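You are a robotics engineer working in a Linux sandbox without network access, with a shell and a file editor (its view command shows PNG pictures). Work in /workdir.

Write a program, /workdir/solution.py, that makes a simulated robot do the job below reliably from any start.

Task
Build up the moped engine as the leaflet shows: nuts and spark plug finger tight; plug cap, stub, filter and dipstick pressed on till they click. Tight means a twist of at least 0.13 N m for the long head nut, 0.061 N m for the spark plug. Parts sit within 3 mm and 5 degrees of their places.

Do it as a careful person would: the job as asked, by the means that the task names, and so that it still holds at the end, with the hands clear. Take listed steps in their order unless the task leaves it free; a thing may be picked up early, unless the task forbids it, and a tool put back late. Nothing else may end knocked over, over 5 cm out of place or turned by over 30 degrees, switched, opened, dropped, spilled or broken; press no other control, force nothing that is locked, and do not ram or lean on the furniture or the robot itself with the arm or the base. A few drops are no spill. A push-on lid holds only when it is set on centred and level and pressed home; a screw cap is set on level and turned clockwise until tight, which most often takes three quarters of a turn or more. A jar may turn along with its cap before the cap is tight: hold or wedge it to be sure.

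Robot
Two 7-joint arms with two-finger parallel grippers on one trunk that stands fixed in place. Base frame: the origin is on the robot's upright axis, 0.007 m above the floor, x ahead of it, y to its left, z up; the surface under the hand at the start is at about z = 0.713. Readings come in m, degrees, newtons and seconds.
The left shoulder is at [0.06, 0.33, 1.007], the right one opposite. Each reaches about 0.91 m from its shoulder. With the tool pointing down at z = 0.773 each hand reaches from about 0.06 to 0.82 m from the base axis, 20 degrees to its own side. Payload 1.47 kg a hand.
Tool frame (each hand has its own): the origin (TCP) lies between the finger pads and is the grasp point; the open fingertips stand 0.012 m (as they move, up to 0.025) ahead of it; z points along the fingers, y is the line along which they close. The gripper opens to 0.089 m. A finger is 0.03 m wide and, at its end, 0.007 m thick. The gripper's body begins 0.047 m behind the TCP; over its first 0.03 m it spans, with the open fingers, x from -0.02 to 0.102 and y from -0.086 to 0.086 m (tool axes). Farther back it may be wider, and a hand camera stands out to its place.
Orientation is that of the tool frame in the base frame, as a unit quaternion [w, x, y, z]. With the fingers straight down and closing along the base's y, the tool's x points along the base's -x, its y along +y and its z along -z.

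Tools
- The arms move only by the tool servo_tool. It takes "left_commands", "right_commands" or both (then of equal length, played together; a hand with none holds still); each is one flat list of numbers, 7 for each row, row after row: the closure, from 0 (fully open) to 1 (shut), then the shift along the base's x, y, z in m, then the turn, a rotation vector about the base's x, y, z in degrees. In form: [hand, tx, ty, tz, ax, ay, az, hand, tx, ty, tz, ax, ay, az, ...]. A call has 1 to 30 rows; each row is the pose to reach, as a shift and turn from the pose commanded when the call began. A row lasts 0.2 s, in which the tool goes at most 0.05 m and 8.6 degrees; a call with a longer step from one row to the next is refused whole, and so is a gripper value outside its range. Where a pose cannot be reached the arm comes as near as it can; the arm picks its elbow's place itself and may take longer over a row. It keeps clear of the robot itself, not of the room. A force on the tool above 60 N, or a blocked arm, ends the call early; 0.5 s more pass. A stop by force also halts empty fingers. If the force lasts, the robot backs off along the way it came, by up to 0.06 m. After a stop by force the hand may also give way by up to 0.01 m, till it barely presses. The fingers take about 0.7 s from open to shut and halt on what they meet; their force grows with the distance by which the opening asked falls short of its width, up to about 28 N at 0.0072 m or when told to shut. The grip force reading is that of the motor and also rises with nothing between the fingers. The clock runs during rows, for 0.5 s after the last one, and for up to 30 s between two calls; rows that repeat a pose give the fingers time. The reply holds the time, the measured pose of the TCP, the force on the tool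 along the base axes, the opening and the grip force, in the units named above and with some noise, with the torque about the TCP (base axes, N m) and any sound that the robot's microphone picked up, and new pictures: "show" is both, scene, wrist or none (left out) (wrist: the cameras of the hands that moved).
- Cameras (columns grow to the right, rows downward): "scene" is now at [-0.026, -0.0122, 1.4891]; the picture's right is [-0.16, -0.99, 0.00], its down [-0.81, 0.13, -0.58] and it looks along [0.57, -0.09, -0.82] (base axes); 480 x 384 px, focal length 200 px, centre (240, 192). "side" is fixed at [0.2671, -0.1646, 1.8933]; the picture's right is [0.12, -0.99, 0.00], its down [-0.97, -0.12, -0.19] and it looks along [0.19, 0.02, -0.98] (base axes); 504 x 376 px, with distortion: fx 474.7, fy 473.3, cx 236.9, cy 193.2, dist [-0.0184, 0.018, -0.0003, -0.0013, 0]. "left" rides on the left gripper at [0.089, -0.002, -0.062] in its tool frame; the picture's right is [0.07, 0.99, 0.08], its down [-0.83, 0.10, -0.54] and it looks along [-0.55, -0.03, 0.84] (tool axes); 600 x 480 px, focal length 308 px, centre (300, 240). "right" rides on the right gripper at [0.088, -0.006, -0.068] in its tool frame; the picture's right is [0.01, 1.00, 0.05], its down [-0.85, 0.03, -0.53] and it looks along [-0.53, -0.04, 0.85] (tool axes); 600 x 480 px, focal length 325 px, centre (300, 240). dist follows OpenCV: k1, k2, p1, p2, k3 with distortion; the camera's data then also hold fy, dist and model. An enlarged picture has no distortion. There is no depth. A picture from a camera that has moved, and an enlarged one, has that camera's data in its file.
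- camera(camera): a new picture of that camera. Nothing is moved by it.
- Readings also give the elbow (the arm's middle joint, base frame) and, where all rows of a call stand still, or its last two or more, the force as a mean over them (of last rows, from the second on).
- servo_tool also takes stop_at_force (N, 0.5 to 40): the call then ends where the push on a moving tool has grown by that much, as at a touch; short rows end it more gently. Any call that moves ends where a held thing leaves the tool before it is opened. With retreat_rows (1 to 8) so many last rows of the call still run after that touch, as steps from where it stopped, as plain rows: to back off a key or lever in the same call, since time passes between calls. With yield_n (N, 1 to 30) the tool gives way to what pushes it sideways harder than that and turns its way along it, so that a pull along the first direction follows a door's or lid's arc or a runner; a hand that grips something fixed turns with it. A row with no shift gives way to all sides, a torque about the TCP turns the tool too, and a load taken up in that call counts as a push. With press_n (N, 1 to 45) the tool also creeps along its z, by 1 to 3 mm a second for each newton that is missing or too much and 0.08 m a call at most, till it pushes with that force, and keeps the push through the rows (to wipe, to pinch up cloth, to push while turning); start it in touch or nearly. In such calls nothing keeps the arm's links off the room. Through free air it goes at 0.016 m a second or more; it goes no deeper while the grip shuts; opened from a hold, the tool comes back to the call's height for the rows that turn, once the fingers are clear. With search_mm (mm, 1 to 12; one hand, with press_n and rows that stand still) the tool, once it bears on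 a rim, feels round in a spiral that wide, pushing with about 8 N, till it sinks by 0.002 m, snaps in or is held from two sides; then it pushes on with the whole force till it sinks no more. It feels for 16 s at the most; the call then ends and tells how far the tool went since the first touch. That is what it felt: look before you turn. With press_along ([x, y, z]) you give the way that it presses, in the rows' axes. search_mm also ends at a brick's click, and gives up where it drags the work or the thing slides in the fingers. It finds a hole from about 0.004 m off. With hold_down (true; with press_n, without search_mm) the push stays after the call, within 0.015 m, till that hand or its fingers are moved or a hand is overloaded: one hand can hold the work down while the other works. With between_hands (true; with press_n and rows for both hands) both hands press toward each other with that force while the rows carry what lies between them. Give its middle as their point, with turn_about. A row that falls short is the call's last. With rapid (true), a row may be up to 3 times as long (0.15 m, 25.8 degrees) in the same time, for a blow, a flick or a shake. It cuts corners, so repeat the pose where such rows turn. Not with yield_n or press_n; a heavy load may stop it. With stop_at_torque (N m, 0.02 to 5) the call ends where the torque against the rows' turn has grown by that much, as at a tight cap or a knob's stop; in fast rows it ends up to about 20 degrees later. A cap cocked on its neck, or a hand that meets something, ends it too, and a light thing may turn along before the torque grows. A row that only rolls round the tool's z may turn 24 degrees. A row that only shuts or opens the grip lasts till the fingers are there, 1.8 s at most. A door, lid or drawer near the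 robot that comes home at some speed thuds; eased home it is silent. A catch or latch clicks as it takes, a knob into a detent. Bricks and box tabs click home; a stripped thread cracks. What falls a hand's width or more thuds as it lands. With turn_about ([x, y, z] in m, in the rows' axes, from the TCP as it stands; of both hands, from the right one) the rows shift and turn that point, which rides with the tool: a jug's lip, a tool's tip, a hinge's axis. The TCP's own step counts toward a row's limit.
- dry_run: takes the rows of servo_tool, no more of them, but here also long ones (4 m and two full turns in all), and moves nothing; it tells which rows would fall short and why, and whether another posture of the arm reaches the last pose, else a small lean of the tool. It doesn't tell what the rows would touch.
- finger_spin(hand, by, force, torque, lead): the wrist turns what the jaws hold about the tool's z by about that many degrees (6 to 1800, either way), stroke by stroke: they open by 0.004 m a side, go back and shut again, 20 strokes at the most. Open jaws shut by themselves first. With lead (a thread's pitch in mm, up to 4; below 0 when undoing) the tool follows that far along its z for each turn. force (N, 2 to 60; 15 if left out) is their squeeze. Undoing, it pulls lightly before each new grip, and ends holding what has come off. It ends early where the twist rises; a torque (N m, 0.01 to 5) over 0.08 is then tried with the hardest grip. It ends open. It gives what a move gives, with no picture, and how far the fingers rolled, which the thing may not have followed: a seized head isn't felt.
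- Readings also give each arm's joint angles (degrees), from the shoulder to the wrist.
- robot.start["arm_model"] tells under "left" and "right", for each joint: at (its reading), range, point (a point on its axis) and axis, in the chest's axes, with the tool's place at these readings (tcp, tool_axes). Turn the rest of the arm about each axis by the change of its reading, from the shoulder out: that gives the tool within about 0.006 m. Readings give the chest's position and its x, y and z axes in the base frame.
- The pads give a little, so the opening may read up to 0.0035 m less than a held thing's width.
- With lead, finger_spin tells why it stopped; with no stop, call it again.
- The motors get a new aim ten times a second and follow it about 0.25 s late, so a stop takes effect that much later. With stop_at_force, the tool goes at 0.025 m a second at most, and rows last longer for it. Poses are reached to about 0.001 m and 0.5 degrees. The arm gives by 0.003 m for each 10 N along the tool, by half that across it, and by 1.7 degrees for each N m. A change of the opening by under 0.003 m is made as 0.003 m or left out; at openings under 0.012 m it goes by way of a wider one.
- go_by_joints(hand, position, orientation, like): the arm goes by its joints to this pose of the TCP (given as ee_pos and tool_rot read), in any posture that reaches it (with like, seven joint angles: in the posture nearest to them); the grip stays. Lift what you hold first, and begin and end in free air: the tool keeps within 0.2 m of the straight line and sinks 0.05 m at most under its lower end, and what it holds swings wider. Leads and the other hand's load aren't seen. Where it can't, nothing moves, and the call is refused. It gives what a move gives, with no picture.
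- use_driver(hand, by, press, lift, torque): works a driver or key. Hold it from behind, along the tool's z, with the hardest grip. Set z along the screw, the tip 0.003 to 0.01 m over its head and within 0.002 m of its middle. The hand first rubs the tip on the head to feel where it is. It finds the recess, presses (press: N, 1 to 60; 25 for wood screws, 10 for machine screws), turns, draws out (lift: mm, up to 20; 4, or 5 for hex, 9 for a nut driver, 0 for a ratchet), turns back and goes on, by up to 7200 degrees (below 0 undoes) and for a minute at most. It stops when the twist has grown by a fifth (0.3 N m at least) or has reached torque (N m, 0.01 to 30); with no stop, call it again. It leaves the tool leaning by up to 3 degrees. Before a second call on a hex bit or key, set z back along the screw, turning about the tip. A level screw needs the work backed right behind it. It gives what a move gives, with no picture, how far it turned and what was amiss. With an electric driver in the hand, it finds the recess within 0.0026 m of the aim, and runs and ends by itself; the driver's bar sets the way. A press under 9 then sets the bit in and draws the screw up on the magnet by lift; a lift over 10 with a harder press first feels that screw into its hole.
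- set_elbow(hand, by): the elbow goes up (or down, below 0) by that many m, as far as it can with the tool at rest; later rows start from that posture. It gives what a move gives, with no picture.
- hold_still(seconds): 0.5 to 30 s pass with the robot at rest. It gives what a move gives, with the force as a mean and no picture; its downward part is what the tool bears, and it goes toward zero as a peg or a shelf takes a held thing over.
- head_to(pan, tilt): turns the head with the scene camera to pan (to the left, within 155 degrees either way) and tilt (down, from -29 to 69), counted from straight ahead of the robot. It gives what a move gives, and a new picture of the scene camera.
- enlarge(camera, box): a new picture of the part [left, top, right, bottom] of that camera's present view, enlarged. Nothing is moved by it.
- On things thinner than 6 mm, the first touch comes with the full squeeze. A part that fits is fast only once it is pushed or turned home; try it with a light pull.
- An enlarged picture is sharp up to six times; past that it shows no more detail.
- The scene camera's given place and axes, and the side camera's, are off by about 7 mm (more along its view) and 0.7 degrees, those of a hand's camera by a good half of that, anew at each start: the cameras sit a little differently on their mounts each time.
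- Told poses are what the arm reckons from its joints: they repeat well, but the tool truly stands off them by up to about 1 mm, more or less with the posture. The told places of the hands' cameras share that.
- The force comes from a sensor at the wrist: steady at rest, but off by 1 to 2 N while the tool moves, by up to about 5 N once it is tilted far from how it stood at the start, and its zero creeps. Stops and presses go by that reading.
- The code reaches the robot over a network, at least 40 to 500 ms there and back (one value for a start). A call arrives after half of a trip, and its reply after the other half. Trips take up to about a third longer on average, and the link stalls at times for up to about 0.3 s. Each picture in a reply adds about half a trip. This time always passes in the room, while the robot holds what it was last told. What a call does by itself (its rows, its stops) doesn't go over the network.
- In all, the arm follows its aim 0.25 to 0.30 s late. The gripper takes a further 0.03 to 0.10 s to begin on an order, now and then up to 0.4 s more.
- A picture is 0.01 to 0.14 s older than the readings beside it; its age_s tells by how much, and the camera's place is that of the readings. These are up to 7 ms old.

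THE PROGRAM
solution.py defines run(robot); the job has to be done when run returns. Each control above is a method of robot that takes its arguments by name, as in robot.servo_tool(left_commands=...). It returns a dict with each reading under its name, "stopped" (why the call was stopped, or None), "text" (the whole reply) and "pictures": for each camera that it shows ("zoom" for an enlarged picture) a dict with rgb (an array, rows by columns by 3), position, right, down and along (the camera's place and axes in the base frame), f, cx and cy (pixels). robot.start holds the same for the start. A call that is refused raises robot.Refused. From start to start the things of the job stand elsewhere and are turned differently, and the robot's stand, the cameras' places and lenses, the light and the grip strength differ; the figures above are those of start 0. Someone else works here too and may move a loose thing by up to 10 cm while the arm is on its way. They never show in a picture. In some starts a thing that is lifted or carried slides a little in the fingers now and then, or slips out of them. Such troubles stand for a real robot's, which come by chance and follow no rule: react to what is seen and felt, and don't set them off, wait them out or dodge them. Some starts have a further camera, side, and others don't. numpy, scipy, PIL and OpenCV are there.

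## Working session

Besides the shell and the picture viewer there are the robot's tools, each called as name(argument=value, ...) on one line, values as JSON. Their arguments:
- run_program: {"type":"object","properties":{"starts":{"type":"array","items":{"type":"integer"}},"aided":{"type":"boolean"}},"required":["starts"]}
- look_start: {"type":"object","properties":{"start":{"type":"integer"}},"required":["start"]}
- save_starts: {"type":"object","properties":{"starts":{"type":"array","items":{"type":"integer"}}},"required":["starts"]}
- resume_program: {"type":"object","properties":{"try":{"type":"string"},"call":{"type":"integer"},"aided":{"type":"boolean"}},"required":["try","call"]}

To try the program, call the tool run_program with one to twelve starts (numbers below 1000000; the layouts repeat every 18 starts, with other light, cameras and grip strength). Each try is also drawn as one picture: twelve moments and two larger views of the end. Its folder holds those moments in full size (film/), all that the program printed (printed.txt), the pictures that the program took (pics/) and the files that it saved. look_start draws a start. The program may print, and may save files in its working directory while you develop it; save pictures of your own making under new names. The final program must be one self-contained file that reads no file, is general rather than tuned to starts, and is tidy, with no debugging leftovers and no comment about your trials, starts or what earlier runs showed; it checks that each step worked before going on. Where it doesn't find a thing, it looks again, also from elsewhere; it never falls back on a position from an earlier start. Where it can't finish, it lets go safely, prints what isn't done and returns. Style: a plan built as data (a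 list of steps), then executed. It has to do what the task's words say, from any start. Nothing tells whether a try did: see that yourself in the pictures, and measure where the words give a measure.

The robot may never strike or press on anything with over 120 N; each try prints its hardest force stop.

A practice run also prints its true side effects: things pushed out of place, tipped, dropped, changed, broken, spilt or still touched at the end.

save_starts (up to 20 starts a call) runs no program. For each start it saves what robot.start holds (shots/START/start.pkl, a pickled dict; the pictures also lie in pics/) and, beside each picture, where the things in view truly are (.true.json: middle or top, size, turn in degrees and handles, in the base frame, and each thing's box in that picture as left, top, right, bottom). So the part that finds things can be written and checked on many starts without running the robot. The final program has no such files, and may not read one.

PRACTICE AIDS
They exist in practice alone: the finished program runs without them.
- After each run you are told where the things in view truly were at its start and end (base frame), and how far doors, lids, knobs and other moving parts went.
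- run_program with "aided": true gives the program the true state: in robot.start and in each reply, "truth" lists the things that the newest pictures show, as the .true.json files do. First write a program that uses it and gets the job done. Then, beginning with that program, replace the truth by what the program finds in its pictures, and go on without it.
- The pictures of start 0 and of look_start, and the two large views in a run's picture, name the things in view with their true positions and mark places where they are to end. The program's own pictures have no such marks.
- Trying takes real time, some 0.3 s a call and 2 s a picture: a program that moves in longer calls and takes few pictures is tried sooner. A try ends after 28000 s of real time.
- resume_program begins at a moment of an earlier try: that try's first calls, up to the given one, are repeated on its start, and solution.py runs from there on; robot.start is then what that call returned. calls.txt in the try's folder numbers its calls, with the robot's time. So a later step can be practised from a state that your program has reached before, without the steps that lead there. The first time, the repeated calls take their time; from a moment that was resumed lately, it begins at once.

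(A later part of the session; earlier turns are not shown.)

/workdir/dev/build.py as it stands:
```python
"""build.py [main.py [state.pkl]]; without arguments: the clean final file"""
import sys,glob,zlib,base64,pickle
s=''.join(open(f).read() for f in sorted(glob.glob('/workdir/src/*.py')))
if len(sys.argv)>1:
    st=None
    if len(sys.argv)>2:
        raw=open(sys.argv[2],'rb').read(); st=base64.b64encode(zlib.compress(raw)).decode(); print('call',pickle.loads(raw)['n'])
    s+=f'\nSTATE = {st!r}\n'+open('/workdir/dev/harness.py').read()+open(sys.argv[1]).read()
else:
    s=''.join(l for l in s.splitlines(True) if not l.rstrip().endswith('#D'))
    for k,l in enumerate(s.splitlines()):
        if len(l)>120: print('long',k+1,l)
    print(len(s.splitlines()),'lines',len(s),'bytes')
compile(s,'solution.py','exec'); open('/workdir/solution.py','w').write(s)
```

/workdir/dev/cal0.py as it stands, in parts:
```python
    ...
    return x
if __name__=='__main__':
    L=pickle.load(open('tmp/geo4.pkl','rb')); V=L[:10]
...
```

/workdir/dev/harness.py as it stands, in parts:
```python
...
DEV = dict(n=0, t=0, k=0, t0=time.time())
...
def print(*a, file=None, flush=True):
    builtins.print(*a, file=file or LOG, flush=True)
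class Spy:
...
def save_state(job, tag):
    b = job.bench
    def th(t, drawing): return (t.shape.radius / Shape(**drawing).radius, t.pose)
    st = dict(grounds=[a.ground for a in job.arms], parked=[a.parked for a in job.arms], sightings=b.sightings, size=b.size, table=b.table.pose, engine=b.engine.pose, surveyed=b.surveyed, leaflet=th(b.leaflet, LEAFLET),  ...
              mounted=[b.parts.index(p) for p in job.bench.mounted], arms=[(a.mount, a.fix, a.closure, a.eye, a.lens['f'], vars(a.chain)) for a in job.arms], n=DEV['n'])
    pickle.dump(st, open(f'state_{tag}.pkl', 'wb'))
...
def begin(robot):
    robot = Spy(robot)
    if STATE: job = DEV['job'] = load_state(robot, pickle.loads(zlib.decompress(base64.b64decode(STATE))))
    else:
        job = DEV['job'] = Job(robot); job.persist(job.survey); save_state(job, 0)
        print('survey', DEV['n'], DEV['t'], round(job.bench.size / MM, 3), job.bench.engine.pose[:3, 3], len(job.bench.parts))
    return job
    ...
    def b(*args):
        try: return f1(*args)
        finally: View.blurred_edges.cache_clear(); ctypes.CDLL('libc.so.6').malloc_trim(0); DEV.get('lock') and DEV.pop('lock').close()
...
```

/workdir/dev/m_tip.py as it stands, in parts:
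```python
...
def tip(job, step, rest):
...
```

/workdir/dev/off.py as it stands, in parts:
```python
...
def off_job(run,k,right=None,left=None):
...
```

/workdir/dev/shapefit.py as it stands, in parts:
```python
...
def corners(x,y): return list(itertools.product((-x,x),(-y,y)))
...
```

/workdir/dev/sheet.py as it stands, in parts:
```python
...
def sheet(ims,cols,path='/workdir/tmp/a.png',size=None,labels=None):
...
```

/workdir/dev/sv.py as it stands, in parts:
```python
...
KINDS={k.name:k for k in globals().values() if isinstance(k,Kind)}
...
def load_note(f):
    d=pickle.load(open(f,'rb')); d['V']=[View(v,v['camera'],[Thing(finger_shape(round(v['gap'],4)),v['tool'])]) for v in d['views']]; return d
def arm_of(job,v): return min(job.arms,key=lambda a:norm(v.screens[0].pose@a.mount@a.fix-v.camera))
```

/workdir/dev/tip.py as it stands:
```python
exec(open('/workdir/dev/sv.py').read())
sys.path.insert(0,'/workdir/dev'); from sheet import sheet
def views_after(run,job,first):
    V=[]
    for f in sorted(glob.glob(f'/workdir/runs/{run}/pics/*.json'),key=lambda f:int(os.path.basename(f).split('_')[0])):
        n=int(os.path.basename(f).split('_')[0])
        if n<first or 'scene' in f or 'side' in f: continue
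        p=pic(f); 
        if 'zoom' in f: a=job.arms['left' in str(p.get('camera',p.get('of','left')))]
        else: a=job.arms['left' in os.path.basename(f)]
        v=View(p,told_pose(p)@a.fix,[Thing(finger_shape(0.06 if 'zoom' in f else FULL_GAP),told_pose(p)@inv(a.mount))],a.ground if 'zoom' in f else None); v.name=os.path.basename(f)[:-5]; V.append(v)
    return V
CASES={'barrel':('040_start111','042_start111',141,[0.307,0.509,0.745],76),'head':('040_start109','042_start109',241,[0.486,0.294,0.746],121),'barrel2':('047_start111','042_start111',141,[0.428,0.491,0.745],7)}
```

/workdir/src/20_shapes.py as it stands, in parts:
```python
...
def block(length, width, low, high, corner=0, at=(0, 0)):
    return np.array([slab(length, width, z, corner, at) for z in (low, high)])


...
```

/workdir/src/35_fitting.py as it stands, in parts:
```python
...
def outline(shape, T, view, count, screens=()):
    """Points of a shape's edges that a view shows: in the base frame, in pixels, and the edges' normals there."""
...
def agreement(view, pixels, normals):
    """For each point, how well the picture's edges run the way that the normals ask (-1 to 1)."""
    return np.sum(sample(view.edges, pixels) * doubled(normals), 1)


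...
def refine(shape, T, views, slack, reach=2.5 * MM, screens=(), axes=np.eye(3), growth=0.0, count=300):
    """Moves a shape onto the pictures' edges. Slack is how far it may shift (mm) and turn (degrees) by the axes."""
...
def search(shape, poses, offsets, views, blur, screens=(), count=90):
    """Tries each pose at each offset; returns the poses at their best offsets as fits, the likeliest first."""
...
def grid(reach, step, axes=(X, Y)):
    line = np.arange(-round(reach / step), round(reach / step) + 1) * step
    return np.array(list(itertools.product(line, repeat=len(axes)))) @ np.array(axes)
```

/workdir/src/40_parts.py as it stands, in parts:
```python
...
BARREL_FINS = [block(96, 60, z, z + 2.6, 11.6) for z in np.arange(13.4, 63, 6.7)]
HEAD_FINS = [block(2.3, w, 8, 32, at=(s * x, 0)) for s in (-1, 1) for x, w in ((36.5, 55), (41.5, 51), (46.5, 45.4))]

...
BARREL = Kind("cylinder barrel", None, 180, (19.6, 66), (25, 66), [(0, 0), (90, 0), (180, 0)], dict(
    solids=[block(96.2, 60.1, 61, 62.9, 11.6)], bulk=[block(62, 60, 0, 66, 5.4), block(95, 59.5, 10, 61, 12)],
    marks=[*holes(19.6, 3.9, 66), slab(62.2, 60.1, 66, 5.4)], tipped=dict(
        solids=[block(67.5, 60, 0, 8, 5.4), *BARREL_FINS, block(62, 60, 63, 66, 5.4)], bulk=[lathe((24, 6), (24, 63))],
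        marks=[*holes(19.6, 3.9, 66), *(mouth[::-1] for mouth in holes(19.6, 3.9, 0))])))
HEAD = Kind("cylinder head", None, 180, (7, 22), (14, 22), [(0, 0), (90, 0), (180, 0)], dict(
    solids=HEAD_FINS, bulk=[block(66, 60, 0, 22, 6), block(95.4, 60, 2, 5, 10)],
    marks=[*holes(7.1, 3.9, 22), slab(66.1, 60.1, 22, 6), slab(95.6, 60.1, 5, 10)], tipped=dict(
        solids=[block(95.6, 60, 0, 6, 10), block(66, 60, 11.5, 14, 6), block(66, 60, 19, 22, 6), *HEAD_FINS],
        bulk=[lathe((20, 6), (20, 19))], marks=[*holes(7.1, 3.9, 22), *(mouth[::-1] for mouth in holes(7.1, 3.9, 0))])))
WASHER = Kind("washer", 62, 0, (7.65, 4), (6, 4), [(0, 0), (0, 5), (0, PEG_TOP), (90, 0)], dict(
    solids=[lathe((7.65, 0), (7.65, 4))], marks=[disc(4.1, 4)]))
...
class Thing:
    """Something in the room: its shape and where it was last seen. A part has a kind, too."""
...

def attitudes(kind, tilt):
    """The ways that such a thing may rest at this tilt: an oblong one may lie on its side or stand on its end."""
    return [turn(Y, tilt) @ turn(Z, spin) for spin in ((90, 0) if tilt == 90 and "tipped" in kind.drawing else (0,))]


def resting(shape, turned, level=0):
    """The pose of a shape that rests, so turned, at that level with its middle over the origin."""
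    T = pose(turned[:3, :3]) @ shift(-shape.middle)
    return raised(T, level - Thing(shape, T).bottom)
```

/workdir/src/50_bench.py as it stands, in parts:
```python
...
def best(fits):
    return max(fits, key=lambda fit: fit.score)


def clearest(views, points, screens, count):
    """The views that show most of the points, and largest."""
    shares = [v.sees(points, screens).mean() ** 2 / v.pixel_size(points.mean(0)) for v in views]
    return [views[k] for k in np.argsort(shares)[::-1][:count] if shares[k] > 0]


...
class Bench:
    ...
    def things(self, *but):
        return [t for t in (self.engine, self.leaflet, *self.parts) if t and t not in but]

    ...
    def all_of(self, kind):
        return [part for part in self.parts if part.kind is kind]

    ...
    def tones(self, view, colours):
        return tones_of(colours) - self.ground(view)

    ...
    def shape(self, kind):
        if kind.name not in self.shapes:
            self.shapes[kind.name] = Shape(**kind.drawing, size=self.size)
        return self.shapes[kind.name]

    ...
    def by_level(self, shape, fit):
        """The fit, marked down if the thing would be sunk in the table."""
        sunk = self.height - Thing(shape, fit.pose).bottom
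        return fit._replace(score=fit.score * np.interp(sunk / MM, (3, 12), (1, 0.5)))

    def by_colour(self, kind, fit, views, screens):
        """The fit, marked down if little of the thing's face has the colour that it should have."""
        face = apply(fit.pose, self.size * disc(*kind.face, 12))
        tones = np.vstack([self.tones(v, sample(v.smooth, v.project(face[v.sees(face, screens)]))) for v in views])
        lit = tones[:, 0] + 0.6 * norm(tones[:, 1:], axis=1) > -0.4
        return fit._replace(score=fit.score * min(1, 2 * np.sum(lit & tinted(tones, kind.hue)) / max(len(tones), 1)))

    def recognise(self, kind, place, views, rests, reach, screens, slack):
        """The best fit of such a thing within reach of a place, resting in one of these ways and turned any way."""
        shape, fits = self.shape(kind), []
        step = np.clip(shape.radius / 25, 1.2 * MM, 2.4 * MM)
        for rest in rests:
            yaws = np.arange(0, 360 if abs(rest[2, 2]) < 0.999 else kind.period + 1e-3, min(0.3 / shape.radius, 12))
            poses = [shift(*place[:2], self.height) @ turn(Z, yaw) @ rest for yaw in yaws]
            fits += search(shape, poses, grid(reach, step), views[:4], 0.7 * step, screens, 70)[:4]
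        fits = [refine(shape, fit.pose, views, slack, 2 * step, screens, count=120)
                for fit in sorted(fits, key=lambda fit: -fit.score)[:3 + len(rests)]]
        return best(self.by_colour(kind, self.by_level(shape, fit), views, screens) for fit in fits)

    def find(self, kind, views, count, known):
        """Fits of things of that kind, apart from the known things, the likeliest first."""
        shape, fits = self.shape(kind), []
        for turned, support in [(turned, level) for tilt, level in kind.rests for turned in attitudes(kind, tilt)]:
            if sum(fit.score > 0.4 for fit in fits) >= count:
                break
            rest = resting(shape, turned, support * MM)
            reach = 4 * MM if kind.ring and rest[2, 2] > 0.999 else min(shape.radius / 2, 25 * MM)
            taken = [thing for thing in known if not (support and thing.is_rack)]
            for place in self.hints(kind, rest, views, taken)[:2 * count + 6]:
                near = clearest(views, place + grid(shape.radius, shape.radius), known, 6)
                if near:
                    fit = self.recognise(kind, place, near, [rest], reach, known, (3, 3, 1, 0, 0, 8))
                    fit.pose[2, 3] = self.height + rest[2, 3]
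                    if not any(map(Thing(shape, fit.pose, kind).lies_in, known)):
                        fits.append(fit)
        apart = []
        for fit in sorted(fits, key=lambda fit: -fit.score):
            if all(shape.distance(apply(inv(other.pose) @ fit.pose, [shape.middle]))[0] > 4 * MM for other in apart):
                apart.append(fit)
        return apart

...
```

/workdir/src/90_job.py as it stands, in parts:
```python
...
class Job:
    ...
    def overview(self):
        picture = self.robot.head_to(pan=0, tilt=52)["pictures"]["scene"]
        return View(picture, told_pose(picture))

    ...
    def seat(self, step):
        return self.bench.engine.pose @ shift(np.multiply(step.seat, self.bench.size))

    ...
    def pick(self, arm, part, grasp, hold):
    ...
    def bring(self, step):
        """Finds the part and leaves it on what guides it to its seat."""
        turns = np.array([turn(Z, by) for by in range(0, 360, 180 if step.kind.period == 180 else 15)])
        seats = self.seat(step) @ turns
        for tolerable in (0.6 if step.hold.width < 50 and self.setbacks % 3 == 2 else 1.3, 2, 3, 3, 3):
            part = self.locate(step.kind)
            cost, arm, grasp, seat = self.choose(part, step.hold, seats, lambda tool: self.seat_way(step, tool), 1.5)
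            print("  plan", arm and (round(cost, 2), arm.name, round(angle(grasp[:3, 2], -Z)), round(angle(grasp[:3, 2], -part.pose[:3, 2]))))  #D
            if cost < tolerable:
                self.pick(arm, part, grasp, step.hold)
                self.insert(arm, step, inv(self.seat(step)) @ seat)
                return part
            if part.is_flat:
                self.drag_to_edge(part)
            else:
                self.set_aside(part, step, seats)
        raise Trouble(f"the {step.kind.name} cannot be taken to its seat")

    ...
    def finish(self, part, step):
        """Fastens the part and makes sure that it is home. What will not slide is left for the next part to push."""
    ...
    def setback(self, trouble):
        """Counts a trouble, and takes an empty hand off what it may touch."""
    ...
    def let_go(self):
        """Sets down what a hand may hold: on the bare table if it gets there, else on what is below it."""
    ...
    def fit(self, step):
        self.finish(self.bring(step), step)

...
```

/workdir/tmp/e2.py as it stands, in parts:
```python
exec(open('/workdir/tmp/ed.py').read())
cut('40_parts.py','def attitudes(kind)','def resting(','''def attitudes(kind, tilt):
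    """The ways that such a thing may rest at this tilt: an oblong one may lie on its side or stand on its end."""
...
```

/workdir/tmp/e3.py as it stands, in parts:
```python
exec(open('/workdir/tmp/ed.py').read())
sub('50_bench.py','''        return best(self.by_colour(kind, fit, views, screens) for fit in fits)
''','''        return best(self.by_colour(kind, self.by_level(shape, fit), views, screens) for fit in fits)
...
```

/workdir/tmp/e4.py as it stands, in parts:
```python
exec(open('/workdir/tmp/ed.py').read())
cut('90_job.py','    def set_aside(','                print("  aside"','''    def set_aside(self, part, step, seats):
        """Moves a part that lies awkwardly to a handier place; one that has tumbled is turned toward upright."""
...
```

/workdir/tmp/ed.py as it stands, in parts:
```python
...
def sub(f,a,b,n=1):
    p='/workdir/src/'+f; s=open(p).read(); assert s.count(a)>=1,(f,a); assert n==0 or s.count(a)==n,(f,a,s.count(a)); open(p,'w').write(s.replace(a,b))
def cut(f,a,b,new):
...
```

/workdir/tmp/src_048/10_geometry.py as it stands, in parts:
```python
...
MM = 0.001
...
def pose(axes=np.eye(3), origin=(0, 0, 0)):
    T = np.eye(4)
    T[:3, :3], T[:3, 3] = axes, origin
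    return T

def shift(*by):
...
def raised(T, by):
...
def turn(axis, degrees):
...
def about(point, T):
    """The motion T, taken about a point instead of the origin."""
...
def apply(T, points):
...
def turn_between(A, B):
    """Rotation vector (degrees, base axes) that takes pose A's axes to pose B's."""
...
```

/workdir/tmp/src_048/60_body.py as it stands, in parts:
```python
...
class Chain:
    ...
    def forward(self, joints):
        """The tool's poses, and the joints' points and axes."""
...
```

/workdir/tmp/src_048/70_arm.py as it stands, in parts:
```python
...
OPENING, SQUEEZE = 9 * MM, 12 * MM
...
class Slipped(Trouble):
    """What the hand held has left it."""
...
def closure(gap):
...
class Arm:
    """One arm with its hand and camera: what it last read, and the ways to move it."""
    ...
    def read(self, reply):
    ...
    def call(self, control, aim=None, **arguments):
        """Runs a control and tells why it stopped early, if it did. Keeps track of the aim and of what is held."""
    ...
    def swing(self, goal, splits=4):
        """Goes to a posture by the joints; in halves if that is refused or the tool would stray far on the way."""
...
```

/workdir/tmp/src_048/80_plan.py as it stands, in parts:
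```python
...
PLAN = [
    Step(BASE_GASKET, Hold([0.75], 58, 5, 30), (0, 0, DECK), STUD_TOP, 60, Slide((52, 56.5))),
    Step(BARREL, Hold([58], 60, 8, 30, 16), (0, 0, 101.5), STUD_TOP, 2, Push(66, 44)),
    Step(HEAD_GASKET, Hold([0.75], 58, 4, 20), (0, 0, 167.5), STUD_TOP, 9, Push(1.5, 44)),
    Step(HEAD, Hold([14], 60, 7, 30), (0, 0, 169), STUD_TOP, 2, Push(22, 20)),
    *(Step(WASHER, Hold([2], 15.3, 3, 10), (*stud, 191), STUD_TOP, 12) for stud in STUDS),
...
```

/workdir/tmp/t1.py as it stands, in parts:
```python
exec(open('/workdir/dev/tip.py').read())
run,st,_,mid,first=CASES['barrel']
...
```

```bash
cd /workdir && cat > tmp/e5.py <<'EOF'
exec(open('/workdir/tmp/ed.py').read())
sub('50_bench.py','''        lit = tones[:, 0] + 0.6 * norm(tones[:, 1:], axis=1) > -0.4
''','''        may_be_shaded = is_casting(kind) and fit.pose[2, 2] < 0.5
        lit = may_be_shaded | (tones[:, 0] + 0.6 * norm(tones[:, 1:], axis=1) > -0.4)
''')
cut('40_parts.py','def attitudes(kind','def resting(','''def is_casting(kind):
    return kind is BARREL or kind is HEAD


def attitudes(kind, tilt):
    """The ways that such a thing may rest at this tilt: a casting may lie on its side or stand on its end."""
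    return [turn(Y, tilt) @ turn(Z, spin) for spin in ((90, 0) if tilt == 90 and is_casting(kind) else (0,))]


''')
sub('90_job.py','''            if cost < tolerable:
''','''            if cost < tolerable and not (is_casting(part.kind) and part.tilt > 25):
''')
EOF
python tmp/e5.py; cat > dev/t_leads.py <<'EOF'
"""t_leads.py run kindname k x y first last: leads in the look-rounds and sweeps of a run"""
exec(open('/workdir/dev/tip.py').read())
def groups(run,job,first,last):
    G=[[]]
    for v in views_after(run,job,first,last):
        if 'zoom' in v.name: G.append([])
        else: G[-1].append(v)
    return [g for g in G if len(g)>1]
def leads_of(run,k,xy,first,last,show=0):
    job=off_job(run,k); b=job.bench; kind=PLAN[k].kind; b.parts.remove(b.all_of(kind)[0]); shape=b.shape(kind); ims=[]
    for views in groups(run,job,first,last):
        t=time.time(); F=b.find(kind,views,2,b.things())
        print(' ',views[0].name,len(views),round(time.time()-t,1),[f"{f.score:.2f}{'*' if norm(apply(f.pose,shape.middle)[:2]-xy)<0.03 else ''}{f.pose[2,:3].round().astype(int)}" for f in F[:4]],flush=True)
        for f in F[:2]:
            if norm(apply(f.pose,shape.middle)[:2]-xy)>0.03 and f.score>0.35:
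                v=clearest(views,apply(f.pose,shape.corners[::9]),b.things(),1)[0]; im=v.rgb.copy()
                for u,w in outline(shape,f.pose,v,900,b.things())[1]: im[int(w),int(u)]=(0,255,0)
                ims.append(im)
    return ims
if __name__=='__main__':
    C=[('049_start22',1,(0.575,0.298),116,300),('049_start29',1,(0.42,0.39),119,131),('049_start20',3,(0.546,0.175),239,410),('049_start24',3,(0.846,0.446),236,252)]
    ims=[]
    for c in C[int(sys.argv[1])::int(sys.argv[2])]: print(c[0]); ims+=leads_of(*c)
    if ims: sheet(ims[:6],3,size=(600,480))
EOF
sed -i 's/def views_after(run,job,first):/def views_after(run,job,first,last=9999):/; s/if n<first or/if n<first or n>last or/' dev/tip.py; OMP_NUM_THREADS=1 python dev/t_leads.py 0 1
```

```text
049_start22
  144_left 3 12.9 ['0.65*[-1  0  0]', '0.29[-1  0  0]', '0.26[0 1 0]', '0.22[0 1 0]']
  175_right 16 29.8 ['0.64*[-1  0  0]', '0.32[ 0  0 -1]', '0.27[ 0  0 -1]', '0.26[0 1 0]']
  240_left 3 15.8 ['0.30[ 0  0 -1]', '0.29[ 0  0 -1]', '0.22[ 0  0 -1]', '0.20[0 1 0]']
  275_right 10 23.3 ['0.59*[-1  0  0]', '0.29[ 0  0 -1]', '0.24[-1  0  0]', '0.24[ 0  0 -1]']
049_start29
049_start20
  282_left 3 12.8 ['0.59*[0 1 0]', '0.27[ 0  0 -1]', '0.26[0 1 0]', '0.26[0 1 0]']
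  317_right 16 28.2 ['0.48*[0 1 0]', '0.32[-1  0  0]', '0.23[-1  0  0]', '0.22[-1  0  0]']
  379_right 3 15.5 ['0.28[0 1 0]', '0.27[-1  0  0]', '0.26[-1  0  0]', '0.21[-1  0  0]']
049_start24
```

View /workdir/tmp/a.png

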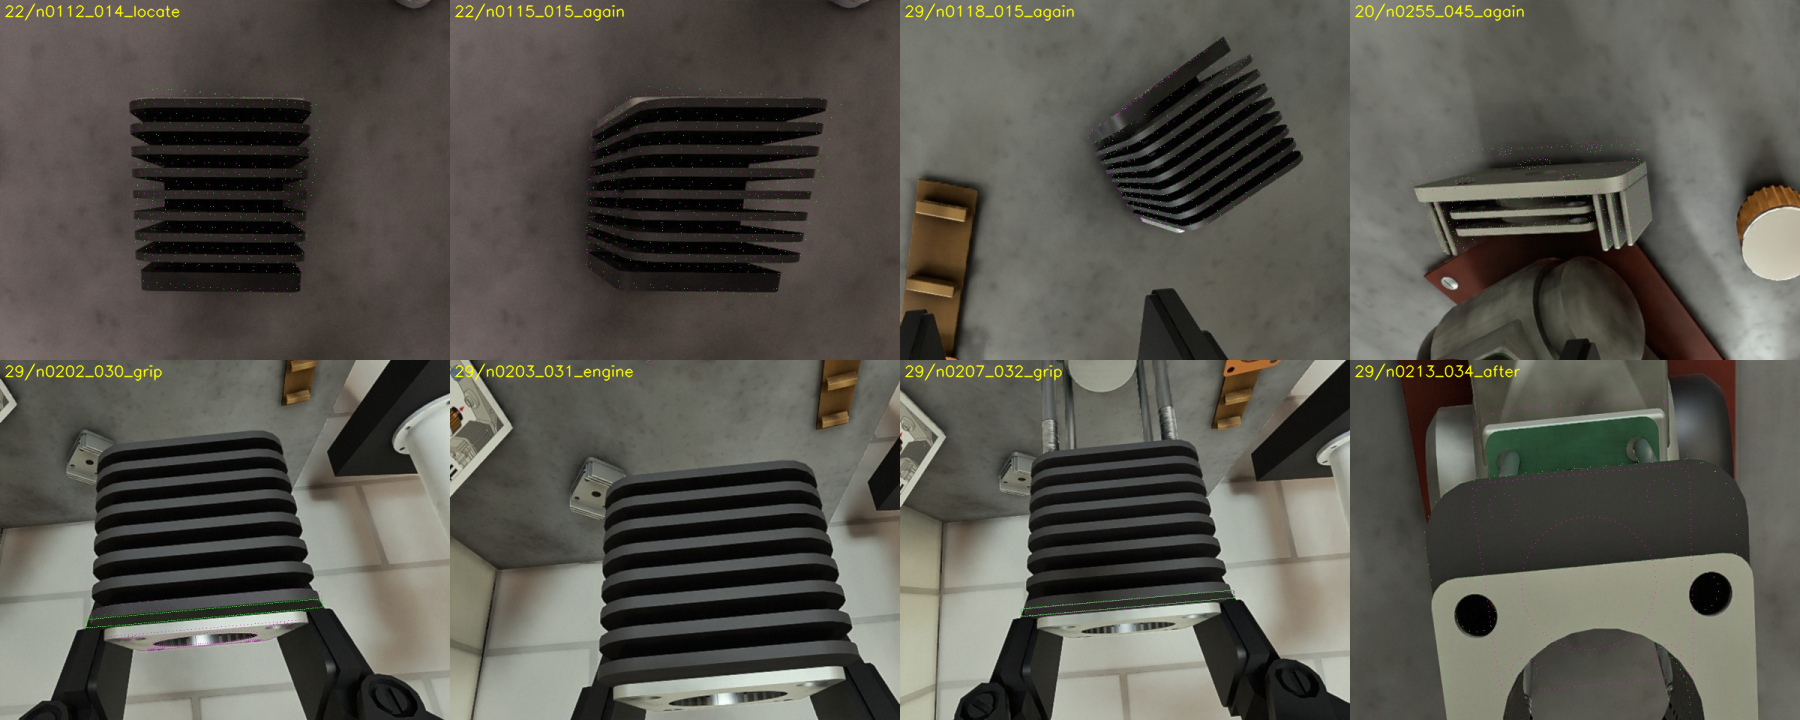

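```bash
cd /workdir && cat > dev/t_tipfit.py <<'EOF'
exec(open('/workdir/dev/tip.py').read())
N=['18/n0123_015','18/n0163_024','18/n0189_029','18/n0285_052','24/n0115_013','24/n0138_018','22/n0115_015','22/n0292_039','29/n0118_015','29/n0141_019','29/n0187_028','20/n0255_045','20/n0321_053']
ims=[]
for n in N:
    run='049_start'+n[:2]; job=off_job(run,1); b=job.bench; d=load_note(f'/workdir/runs/049_start{n}_again.pkl'); kind=KINDS[d['kind']]; shape=b.shape(kind); views=d['V']
    for v in views: v.ground=arm_of(job,v).ground
    rests=[resting(shape,T,z) for tilt in (0,90,180) for T in attitudes(kind,tilt) for z in (0,.005,.01)]
    f=b.recognise(kind,apply(d['fit'][0],shape.middle),views,rests,shape.radius/2,b.fixtures,(3,3,2,4,4,8))
    g=f
    for _ in range(2): g=refine(shape,g.pose,views,(3,3,2,6,6,8),3*MM,b.fixtures,count=600)
    m=apply(f.pose,shape.middle)
    h=search(shape,[about(m,turn(Z,180))@f.pose],grid(.008,.001),views,.7*MM,b.fixtures,300)[0]; h=refine(shape,h.pose,views,(3,3,2,4,4,8),2*MM,b.fixtures)
    print(n,kind.name[9:],round(d['fit'][1],2),f'{f.score:.2f} {g.score:.2f} flipped {h.score:.2f}',g.pose[2,:3].round(2),round((Thing(shape,g.pose).bottom-b.height)/MM,1))
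    if n in ('18/n0285_052','29/n0118_015','20/n0255_045'):
      for v in views:
        im=v.rgb.copy(); _,P,Nn=outline(shape,g.pose,v,2500,b.fixtures); A=agreement(v,P,Nn)
        for (u,w),a in zip(P,A): im[int(w),int(u)]=(0,255,0) if a>0.4 else (255,0,0)
        ims.append(im)
sheet(ims,3,size=(640,512))
EOF
OMP_NUM_THREADS=1 python dev/t_tipfit.py
```

```text
18/n0123_015 barrel 0.66 0.63 0.66 flipped 0.56 [-1.    0.04  0.  ] -0.6
18/n0163_024 barrel 0.62 0.77 0.76 flipped 0.63 [-1.   -0.    0.01] 0.6
18/n0189_029 barrel 0.66 0.80 0.77 flipped 0.64 [-1.  0. -0.] 2.8
18/n0285_052 head 0.6 0.57 0.56 flipped 0.29 [-1.    0.01  0.01] 2.0
24/n0115_013 barrel 0.85 0.85 0.86 flipped 0.65 [-0.  1. -0.] 3.1
24/n0138_018 barrel 0.7 0.85 0.86 flipped 0.69 [-1.   -0.    0.01] 2.1
22/n0115_015 barrel 0.16 0.76 0.76 flipped 0.61 [-1.  0.  0.] 4.0
22/n0292_039 barrel 0.63 0.74 0.75 flipped 0.61 [-1. -0.  0.] 2.4
29/n0118_015 barrel 0.53 0.81 0.79 flipped 0.69 [-1.  0. -0.] 1.0
29/n0141_019 barrel 0.71 0.72 0.72 flipped 0.61 [-1. -0.  0.] 0.7
29/n0187_028 barrel 0.8 0.78 0.79 flipped 0.70 [-1.   -0.02  0.01] 0.6
20/n0255_045 head 0.48 0.58 0.72 flipped 0.29 [0.08 0.99 0.11] 1.5
20/n0321_053 head 0.47 0.55 0.66 flipped 0.25 [0.08 0.99 0.11] 1.3
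```

View /workdir/tmp/a.png

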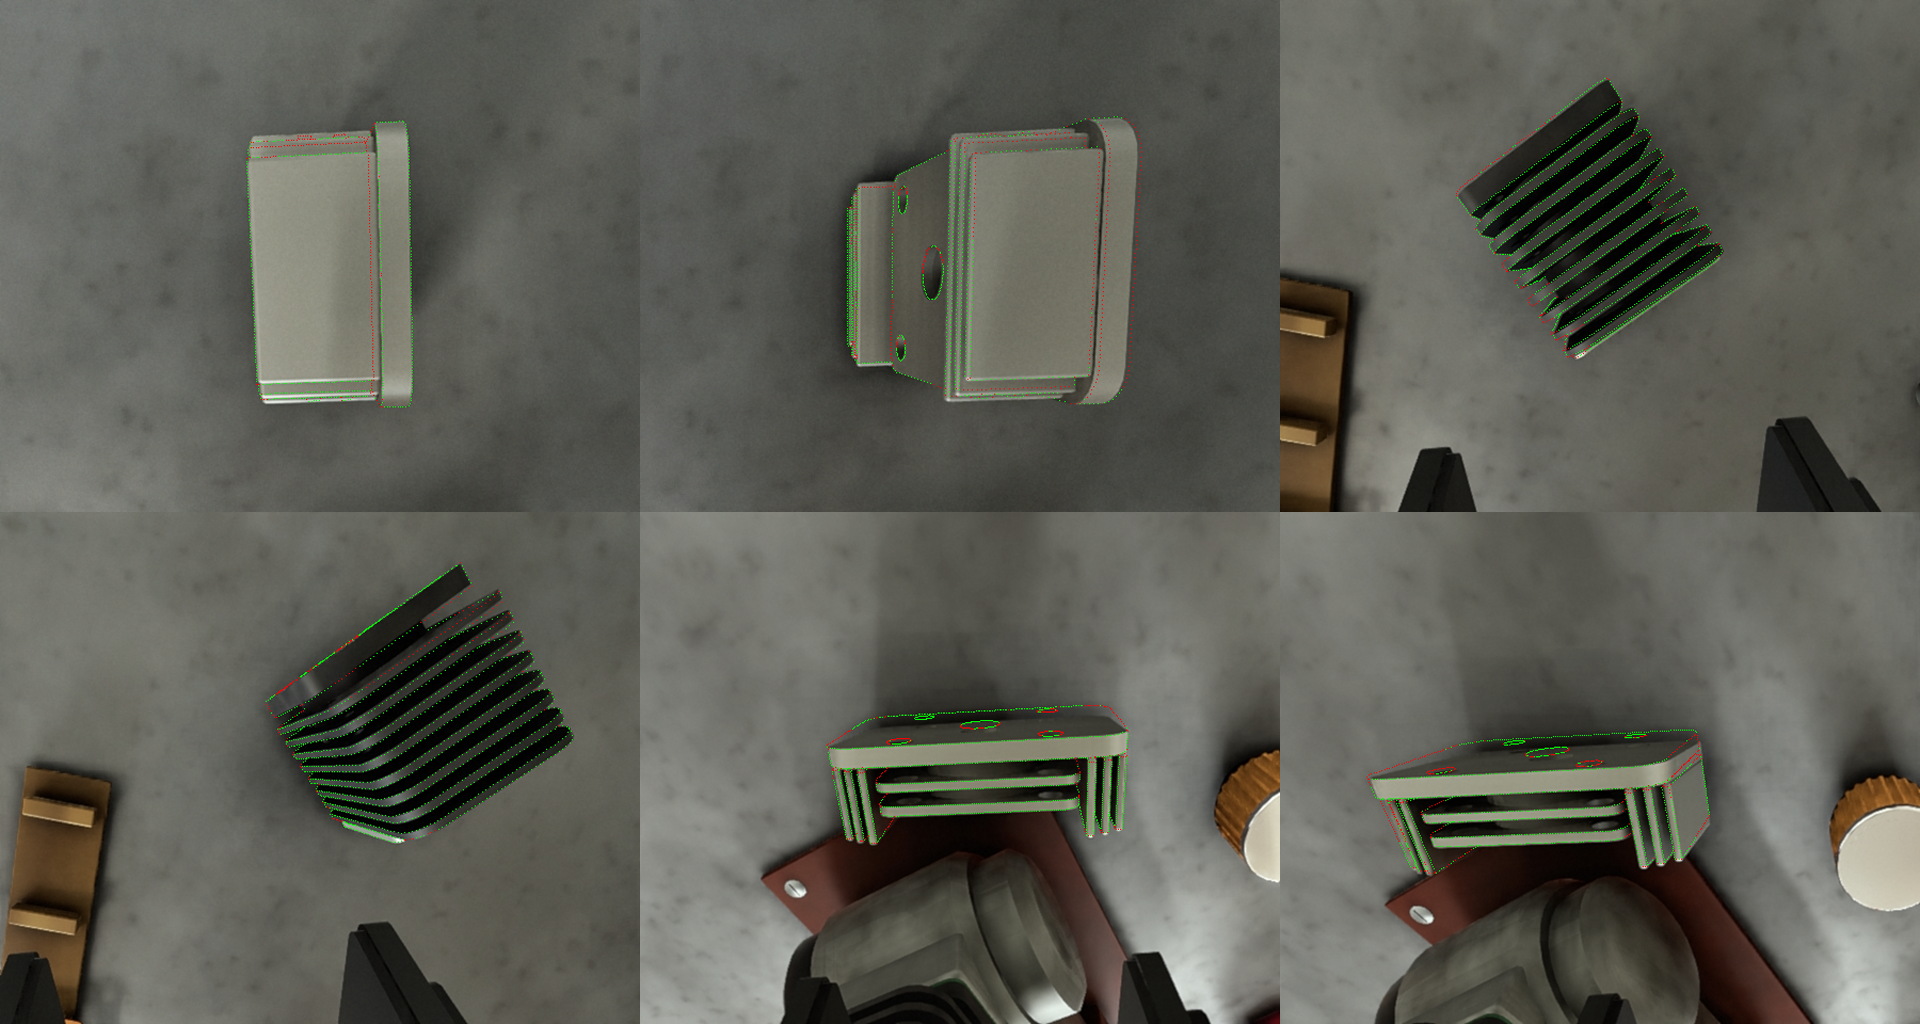

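```bash
cd /workdir && cat > tmp/e6.py <<'EOF'
exec(open('/workdir/tmp/ed.py').read())
cut('50_bench.py','''        fits = [refine(shape, fit.pose, views, slack, 2 * step, screens, count=120)''','''    def find(self''','''        for count, kept in [(120, 3 + len(rests))] + [(400, 3), (400, 1)] * is_casting(kind):
            fits = [refine(shape, fit.pose, views, slack, 2 * step, screens, count=count)
                    for fit in sorted(fits, key=lambda fit: -fit.score)[:kept]]
            fits = [self.by_colour(kind, self.by_level(shape, fit), views, screens) for fit in fits]
        return best(fits)

''')
sub('40_parts.py','block(2.3, w, 8, 32,','block(2.3, w, 7, 32,')
EOF
python tmp/e6.py; OMP_NUM_THREADS=1 python dev/t_tipfit.py > tmp/o1.txt & OMP_NUM_THREADS=1 timeout 500 python dev/t_up.py 1 > tmp/up1.txt; wait; cat tmp/o1.txt; wc -l tmp/up1.txt; grep head tmp/up1.txt | cut -c1-110
```

```text
18/n0123_015 barrel 0.66 0.67 0.66 flipped 0.56 [-1.    0.04  0.  ] -0.6
18/n0163_024 barrel 0.62 0.76 0.76 flipped 0.58 [-1.   -0.    0.01] 0.6
18/n0189_029 barrel 0.66 0.78 0.77 flipped 0.64 [-1.  0. -0.] 2.8
18/n0285_052 head 0.6 0.60 0.59 flipped 0.38 [-1.    0.01  0.01] 1.7
24/n0115_013 barrel 0.85 0.85 0.86 flipped 0.64 [-0.  1. -0.] 3.1
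24/n0138_018 barrel 0.7 0.86 0.86 flipped 0.69 [-1.   -0.    0.01] 2.1
22/n0115_015 barrel 0.16 0.78 0.76 flipped 0.61 [-1.  0.  0.] 4.0
22/n0292_039 barrel 0.63 0.73 0.75 flipped 0.61 [-1. -0.  0.] 2.4
29/n0118_015 barrel 0.53 0.79 0.79 flipped 0.69 [-1.  0. -0.] 1.0
29/n0141_019 barrel 0.71 0.72 0.73 flipped 0.67 [-1.  0.  0.] 0.6
29/n0187_028 barrel 0.8 0.77 0.79 flipped 0.70 [-1.   -0.02  0.01] 0.6
20/n0255_045 head 0.48 0.73 0.73 flipped 0.24 [0.08 0.99 0.11] 1.5
20/n0321_053 head 0.47 0.70 0.81 flipped 0.22 [0.08 0.98 0.17] 1.0
25 tmp/up1.txt
/035_start73 locate head [(0.91, [-0.0, -0.0, 1.0], 0), (0.49, [-0.0, 0.0, -1.0], -11)] 1 
/035_start76 locate head [(0.88, [0.0, -0.0, 1.0], 0), (0.55, [0.0, 0.0, -1.0], -10)] 1 
/035_start81 locate head [(0.87, [0.0, -0.0, 1.0], 0), (0.55, [0.0, 0.0, -1.0], -10)] 1 
/035_start81 locate head [(0.86, [-0.0, 0.0, 1.0], 0), (0.5, [0.0, 0.0, -1.0], -11)] 1 
/035_start81 again head [(0.86, [0.0, -0.0, 1.0], 0), (0.47, [0.0, -0.0, -1.0], -10)] 1 
/035_start81 locate head [(0.9, [-0.0, 0.0, 1.0], 0), (0.49, [-0.0, 0.0, -1.0], -11)] 1 
038_start101 locate head [(0.87, [0.0, -0.0, 1.0], 1), (0.31, [-1.0, -0.0, 0.0], -1)] 1 
038_start104 locate head [(0.89, [0.0, 0.0, 1.0], 0), (0.56, [0.0, -0.0, -1.0], -9)] 1 
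038_start104 locate head [(0.9, [-0.0, 0.0, 1.0], 0), (0.4, [-1.0, 0.1, -0.0], 1)] 1 
038_start104 again head [(0.88, [0.0, -0.0, 1.0], 0), (0.47, [0.0, -0.0, -1.0], -9)] 1 
038_start106 locate head [(0.86, [-0.0, 0.0, 1.0], -2), (0.42, [0.0, 0.0, -1.0], -12)] 1 
/038_start96 locate head [(0.89, [0.0, 0.0, 1.0], 0), (0.5, [0.0, 0.0, -1.0], -11)] 1 
/038_start98 locate head [(0.87, [0.0, -0.0, 1.0], 0), (0.46, [0.0, 0.0, -1.0], -12)] 1 
/038_start98 locate head [(0.87, [0.0, -0.0, 1.0], 0), (0.43, [-1.0, -0.1, -0.0], 3)] 1 
/038_start98 again head [(0.87, [0.0, 0.0, 1.0], -1), (0.45, [0.0, 0.0, -1.0], -11)] 1 
```

```bash
cd /workdir && cat > dev/m_drop2.py <<'EOF'
NAMES={'cylinder barrel':'finned cylinder barrel','washer':'thick washer','head nut':'long head nut','plug cap':'spark plug cap','dipstick':'oil dipstick'}
def run(robot):
    job = begin(robot); rng = np.random.default_rng(int(robot.start['left_ee_pos'][0] * 1e4)); pick, swing = Job.pick, Arm.swing; S = dict(left=0, way=None)
    def picking(self, arm, part, grasp, hold):
        S['way'] = None; pick(self, arm, part, grasp, hold)
        if S['left']: S['way'] = rng.uniform(0.01, 0.22)
    def dropping(arm, goal, splits=4):
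        if arm.held and S['way'] is not None:
            J = np.linspace(arm.joints, goal, 200); P = arm.chain.forward(J)[0]; s = np.r_[0, np.cumsum(norm(np.diff(P[:, :3, 3], axis=0), axis=1))]
            way, S['way'] = S['way'], None
            if s[-1] > way:
                a, b = np.searchsorted(s, (way - 0.05, way + 0.02)).clip(0, 199); S['left'] -= 1
                if a > 10: swing(arm, J[a])
                n = int(max(np.ceil((s[b] - s[a]) / 0.035), np.ceil(norm(turn_between(P[a], P[b])) / 12), 2))
                rows = [[arm.closure if k < n - 1 else closure(arm.gap + OPENING), *(T - P[a])[:3, 3], *turn_between(P[a], T)] for k, T in enumerate(P[np.linspace(a, b, n + 1)[1:].astype(int)])]
                arm.closure = rows[-1][0]; part = arm.held
                arm.call('servo_tool', **{arm.name + '_commands': np.ravel(rows).tolist()}, rapid=True)
                arm.held = None; print('  DROPPED', round(way / MM), (part.middle - job.bench.height * Z).round(3)); part.pose = raised(part.pose, job.bench.height - part.bottom)
                raise Slipped('dropped')
            swing(arm, goal, splits); S['way'] = way - s[-1]
        else: swing(arm, goal, splits)
    Job.pick, Arm.swing = picking, dropping
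    for k, step in enumerate(PLAN):
        if k in (6, 7, 10, 11): job.bench.mounted.append(Thing(job.bench.shape(WASHER), job.bench.engine.pose @ shift(0.03 * Z), WASHER)); job.bench.parts.append(job.bench.mounted[-1]); continue
        if type(step.fasten) is Screw and k != 12: step = step._replace(fasten=None, seat=(*step.seat[:2], step.seat[2] + 6), loose=2)
        print(f"STEP {k} {step.kind.name} call {DEV['n']} t {DEV['t']} real {time.time() - DEV['t0']:.0f}", flush=True)
        job.setbacks, job.searched, S['left'] = 0, [], 3 if k in (1, 3) else 1 if k < 11 else 2
        most = S['left'] + 3
        try:
            while job.setbacks < most:
                try: job.finish(job.bring(step), step); break
                except Trouble as ex: job.setback(ex); job.let_go()
            else:
                job.overview(); print('TROUBLE gave up', [(t['centre'], t.get('tilt')) for t in DEV['truth'] if t['name'] == NAMES.get(step.kind.name, step.kind.name)])
                if k in (1, 3): return
                job.bench.mounted.append(Thing(job.bench.shape(WASHER), job.bench.engine.pose @ shift(0.03 * Z), WASHER)); job.bench.parts.append(job.bench.mounted[-1])
        except Exception: print('CRASH', traceback.format_exc()); return
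        save_state(job, k + 1)
    print('DONE')
EOF
python dev/build.py dev/m_drop2.py
```

```text
(no output)
```

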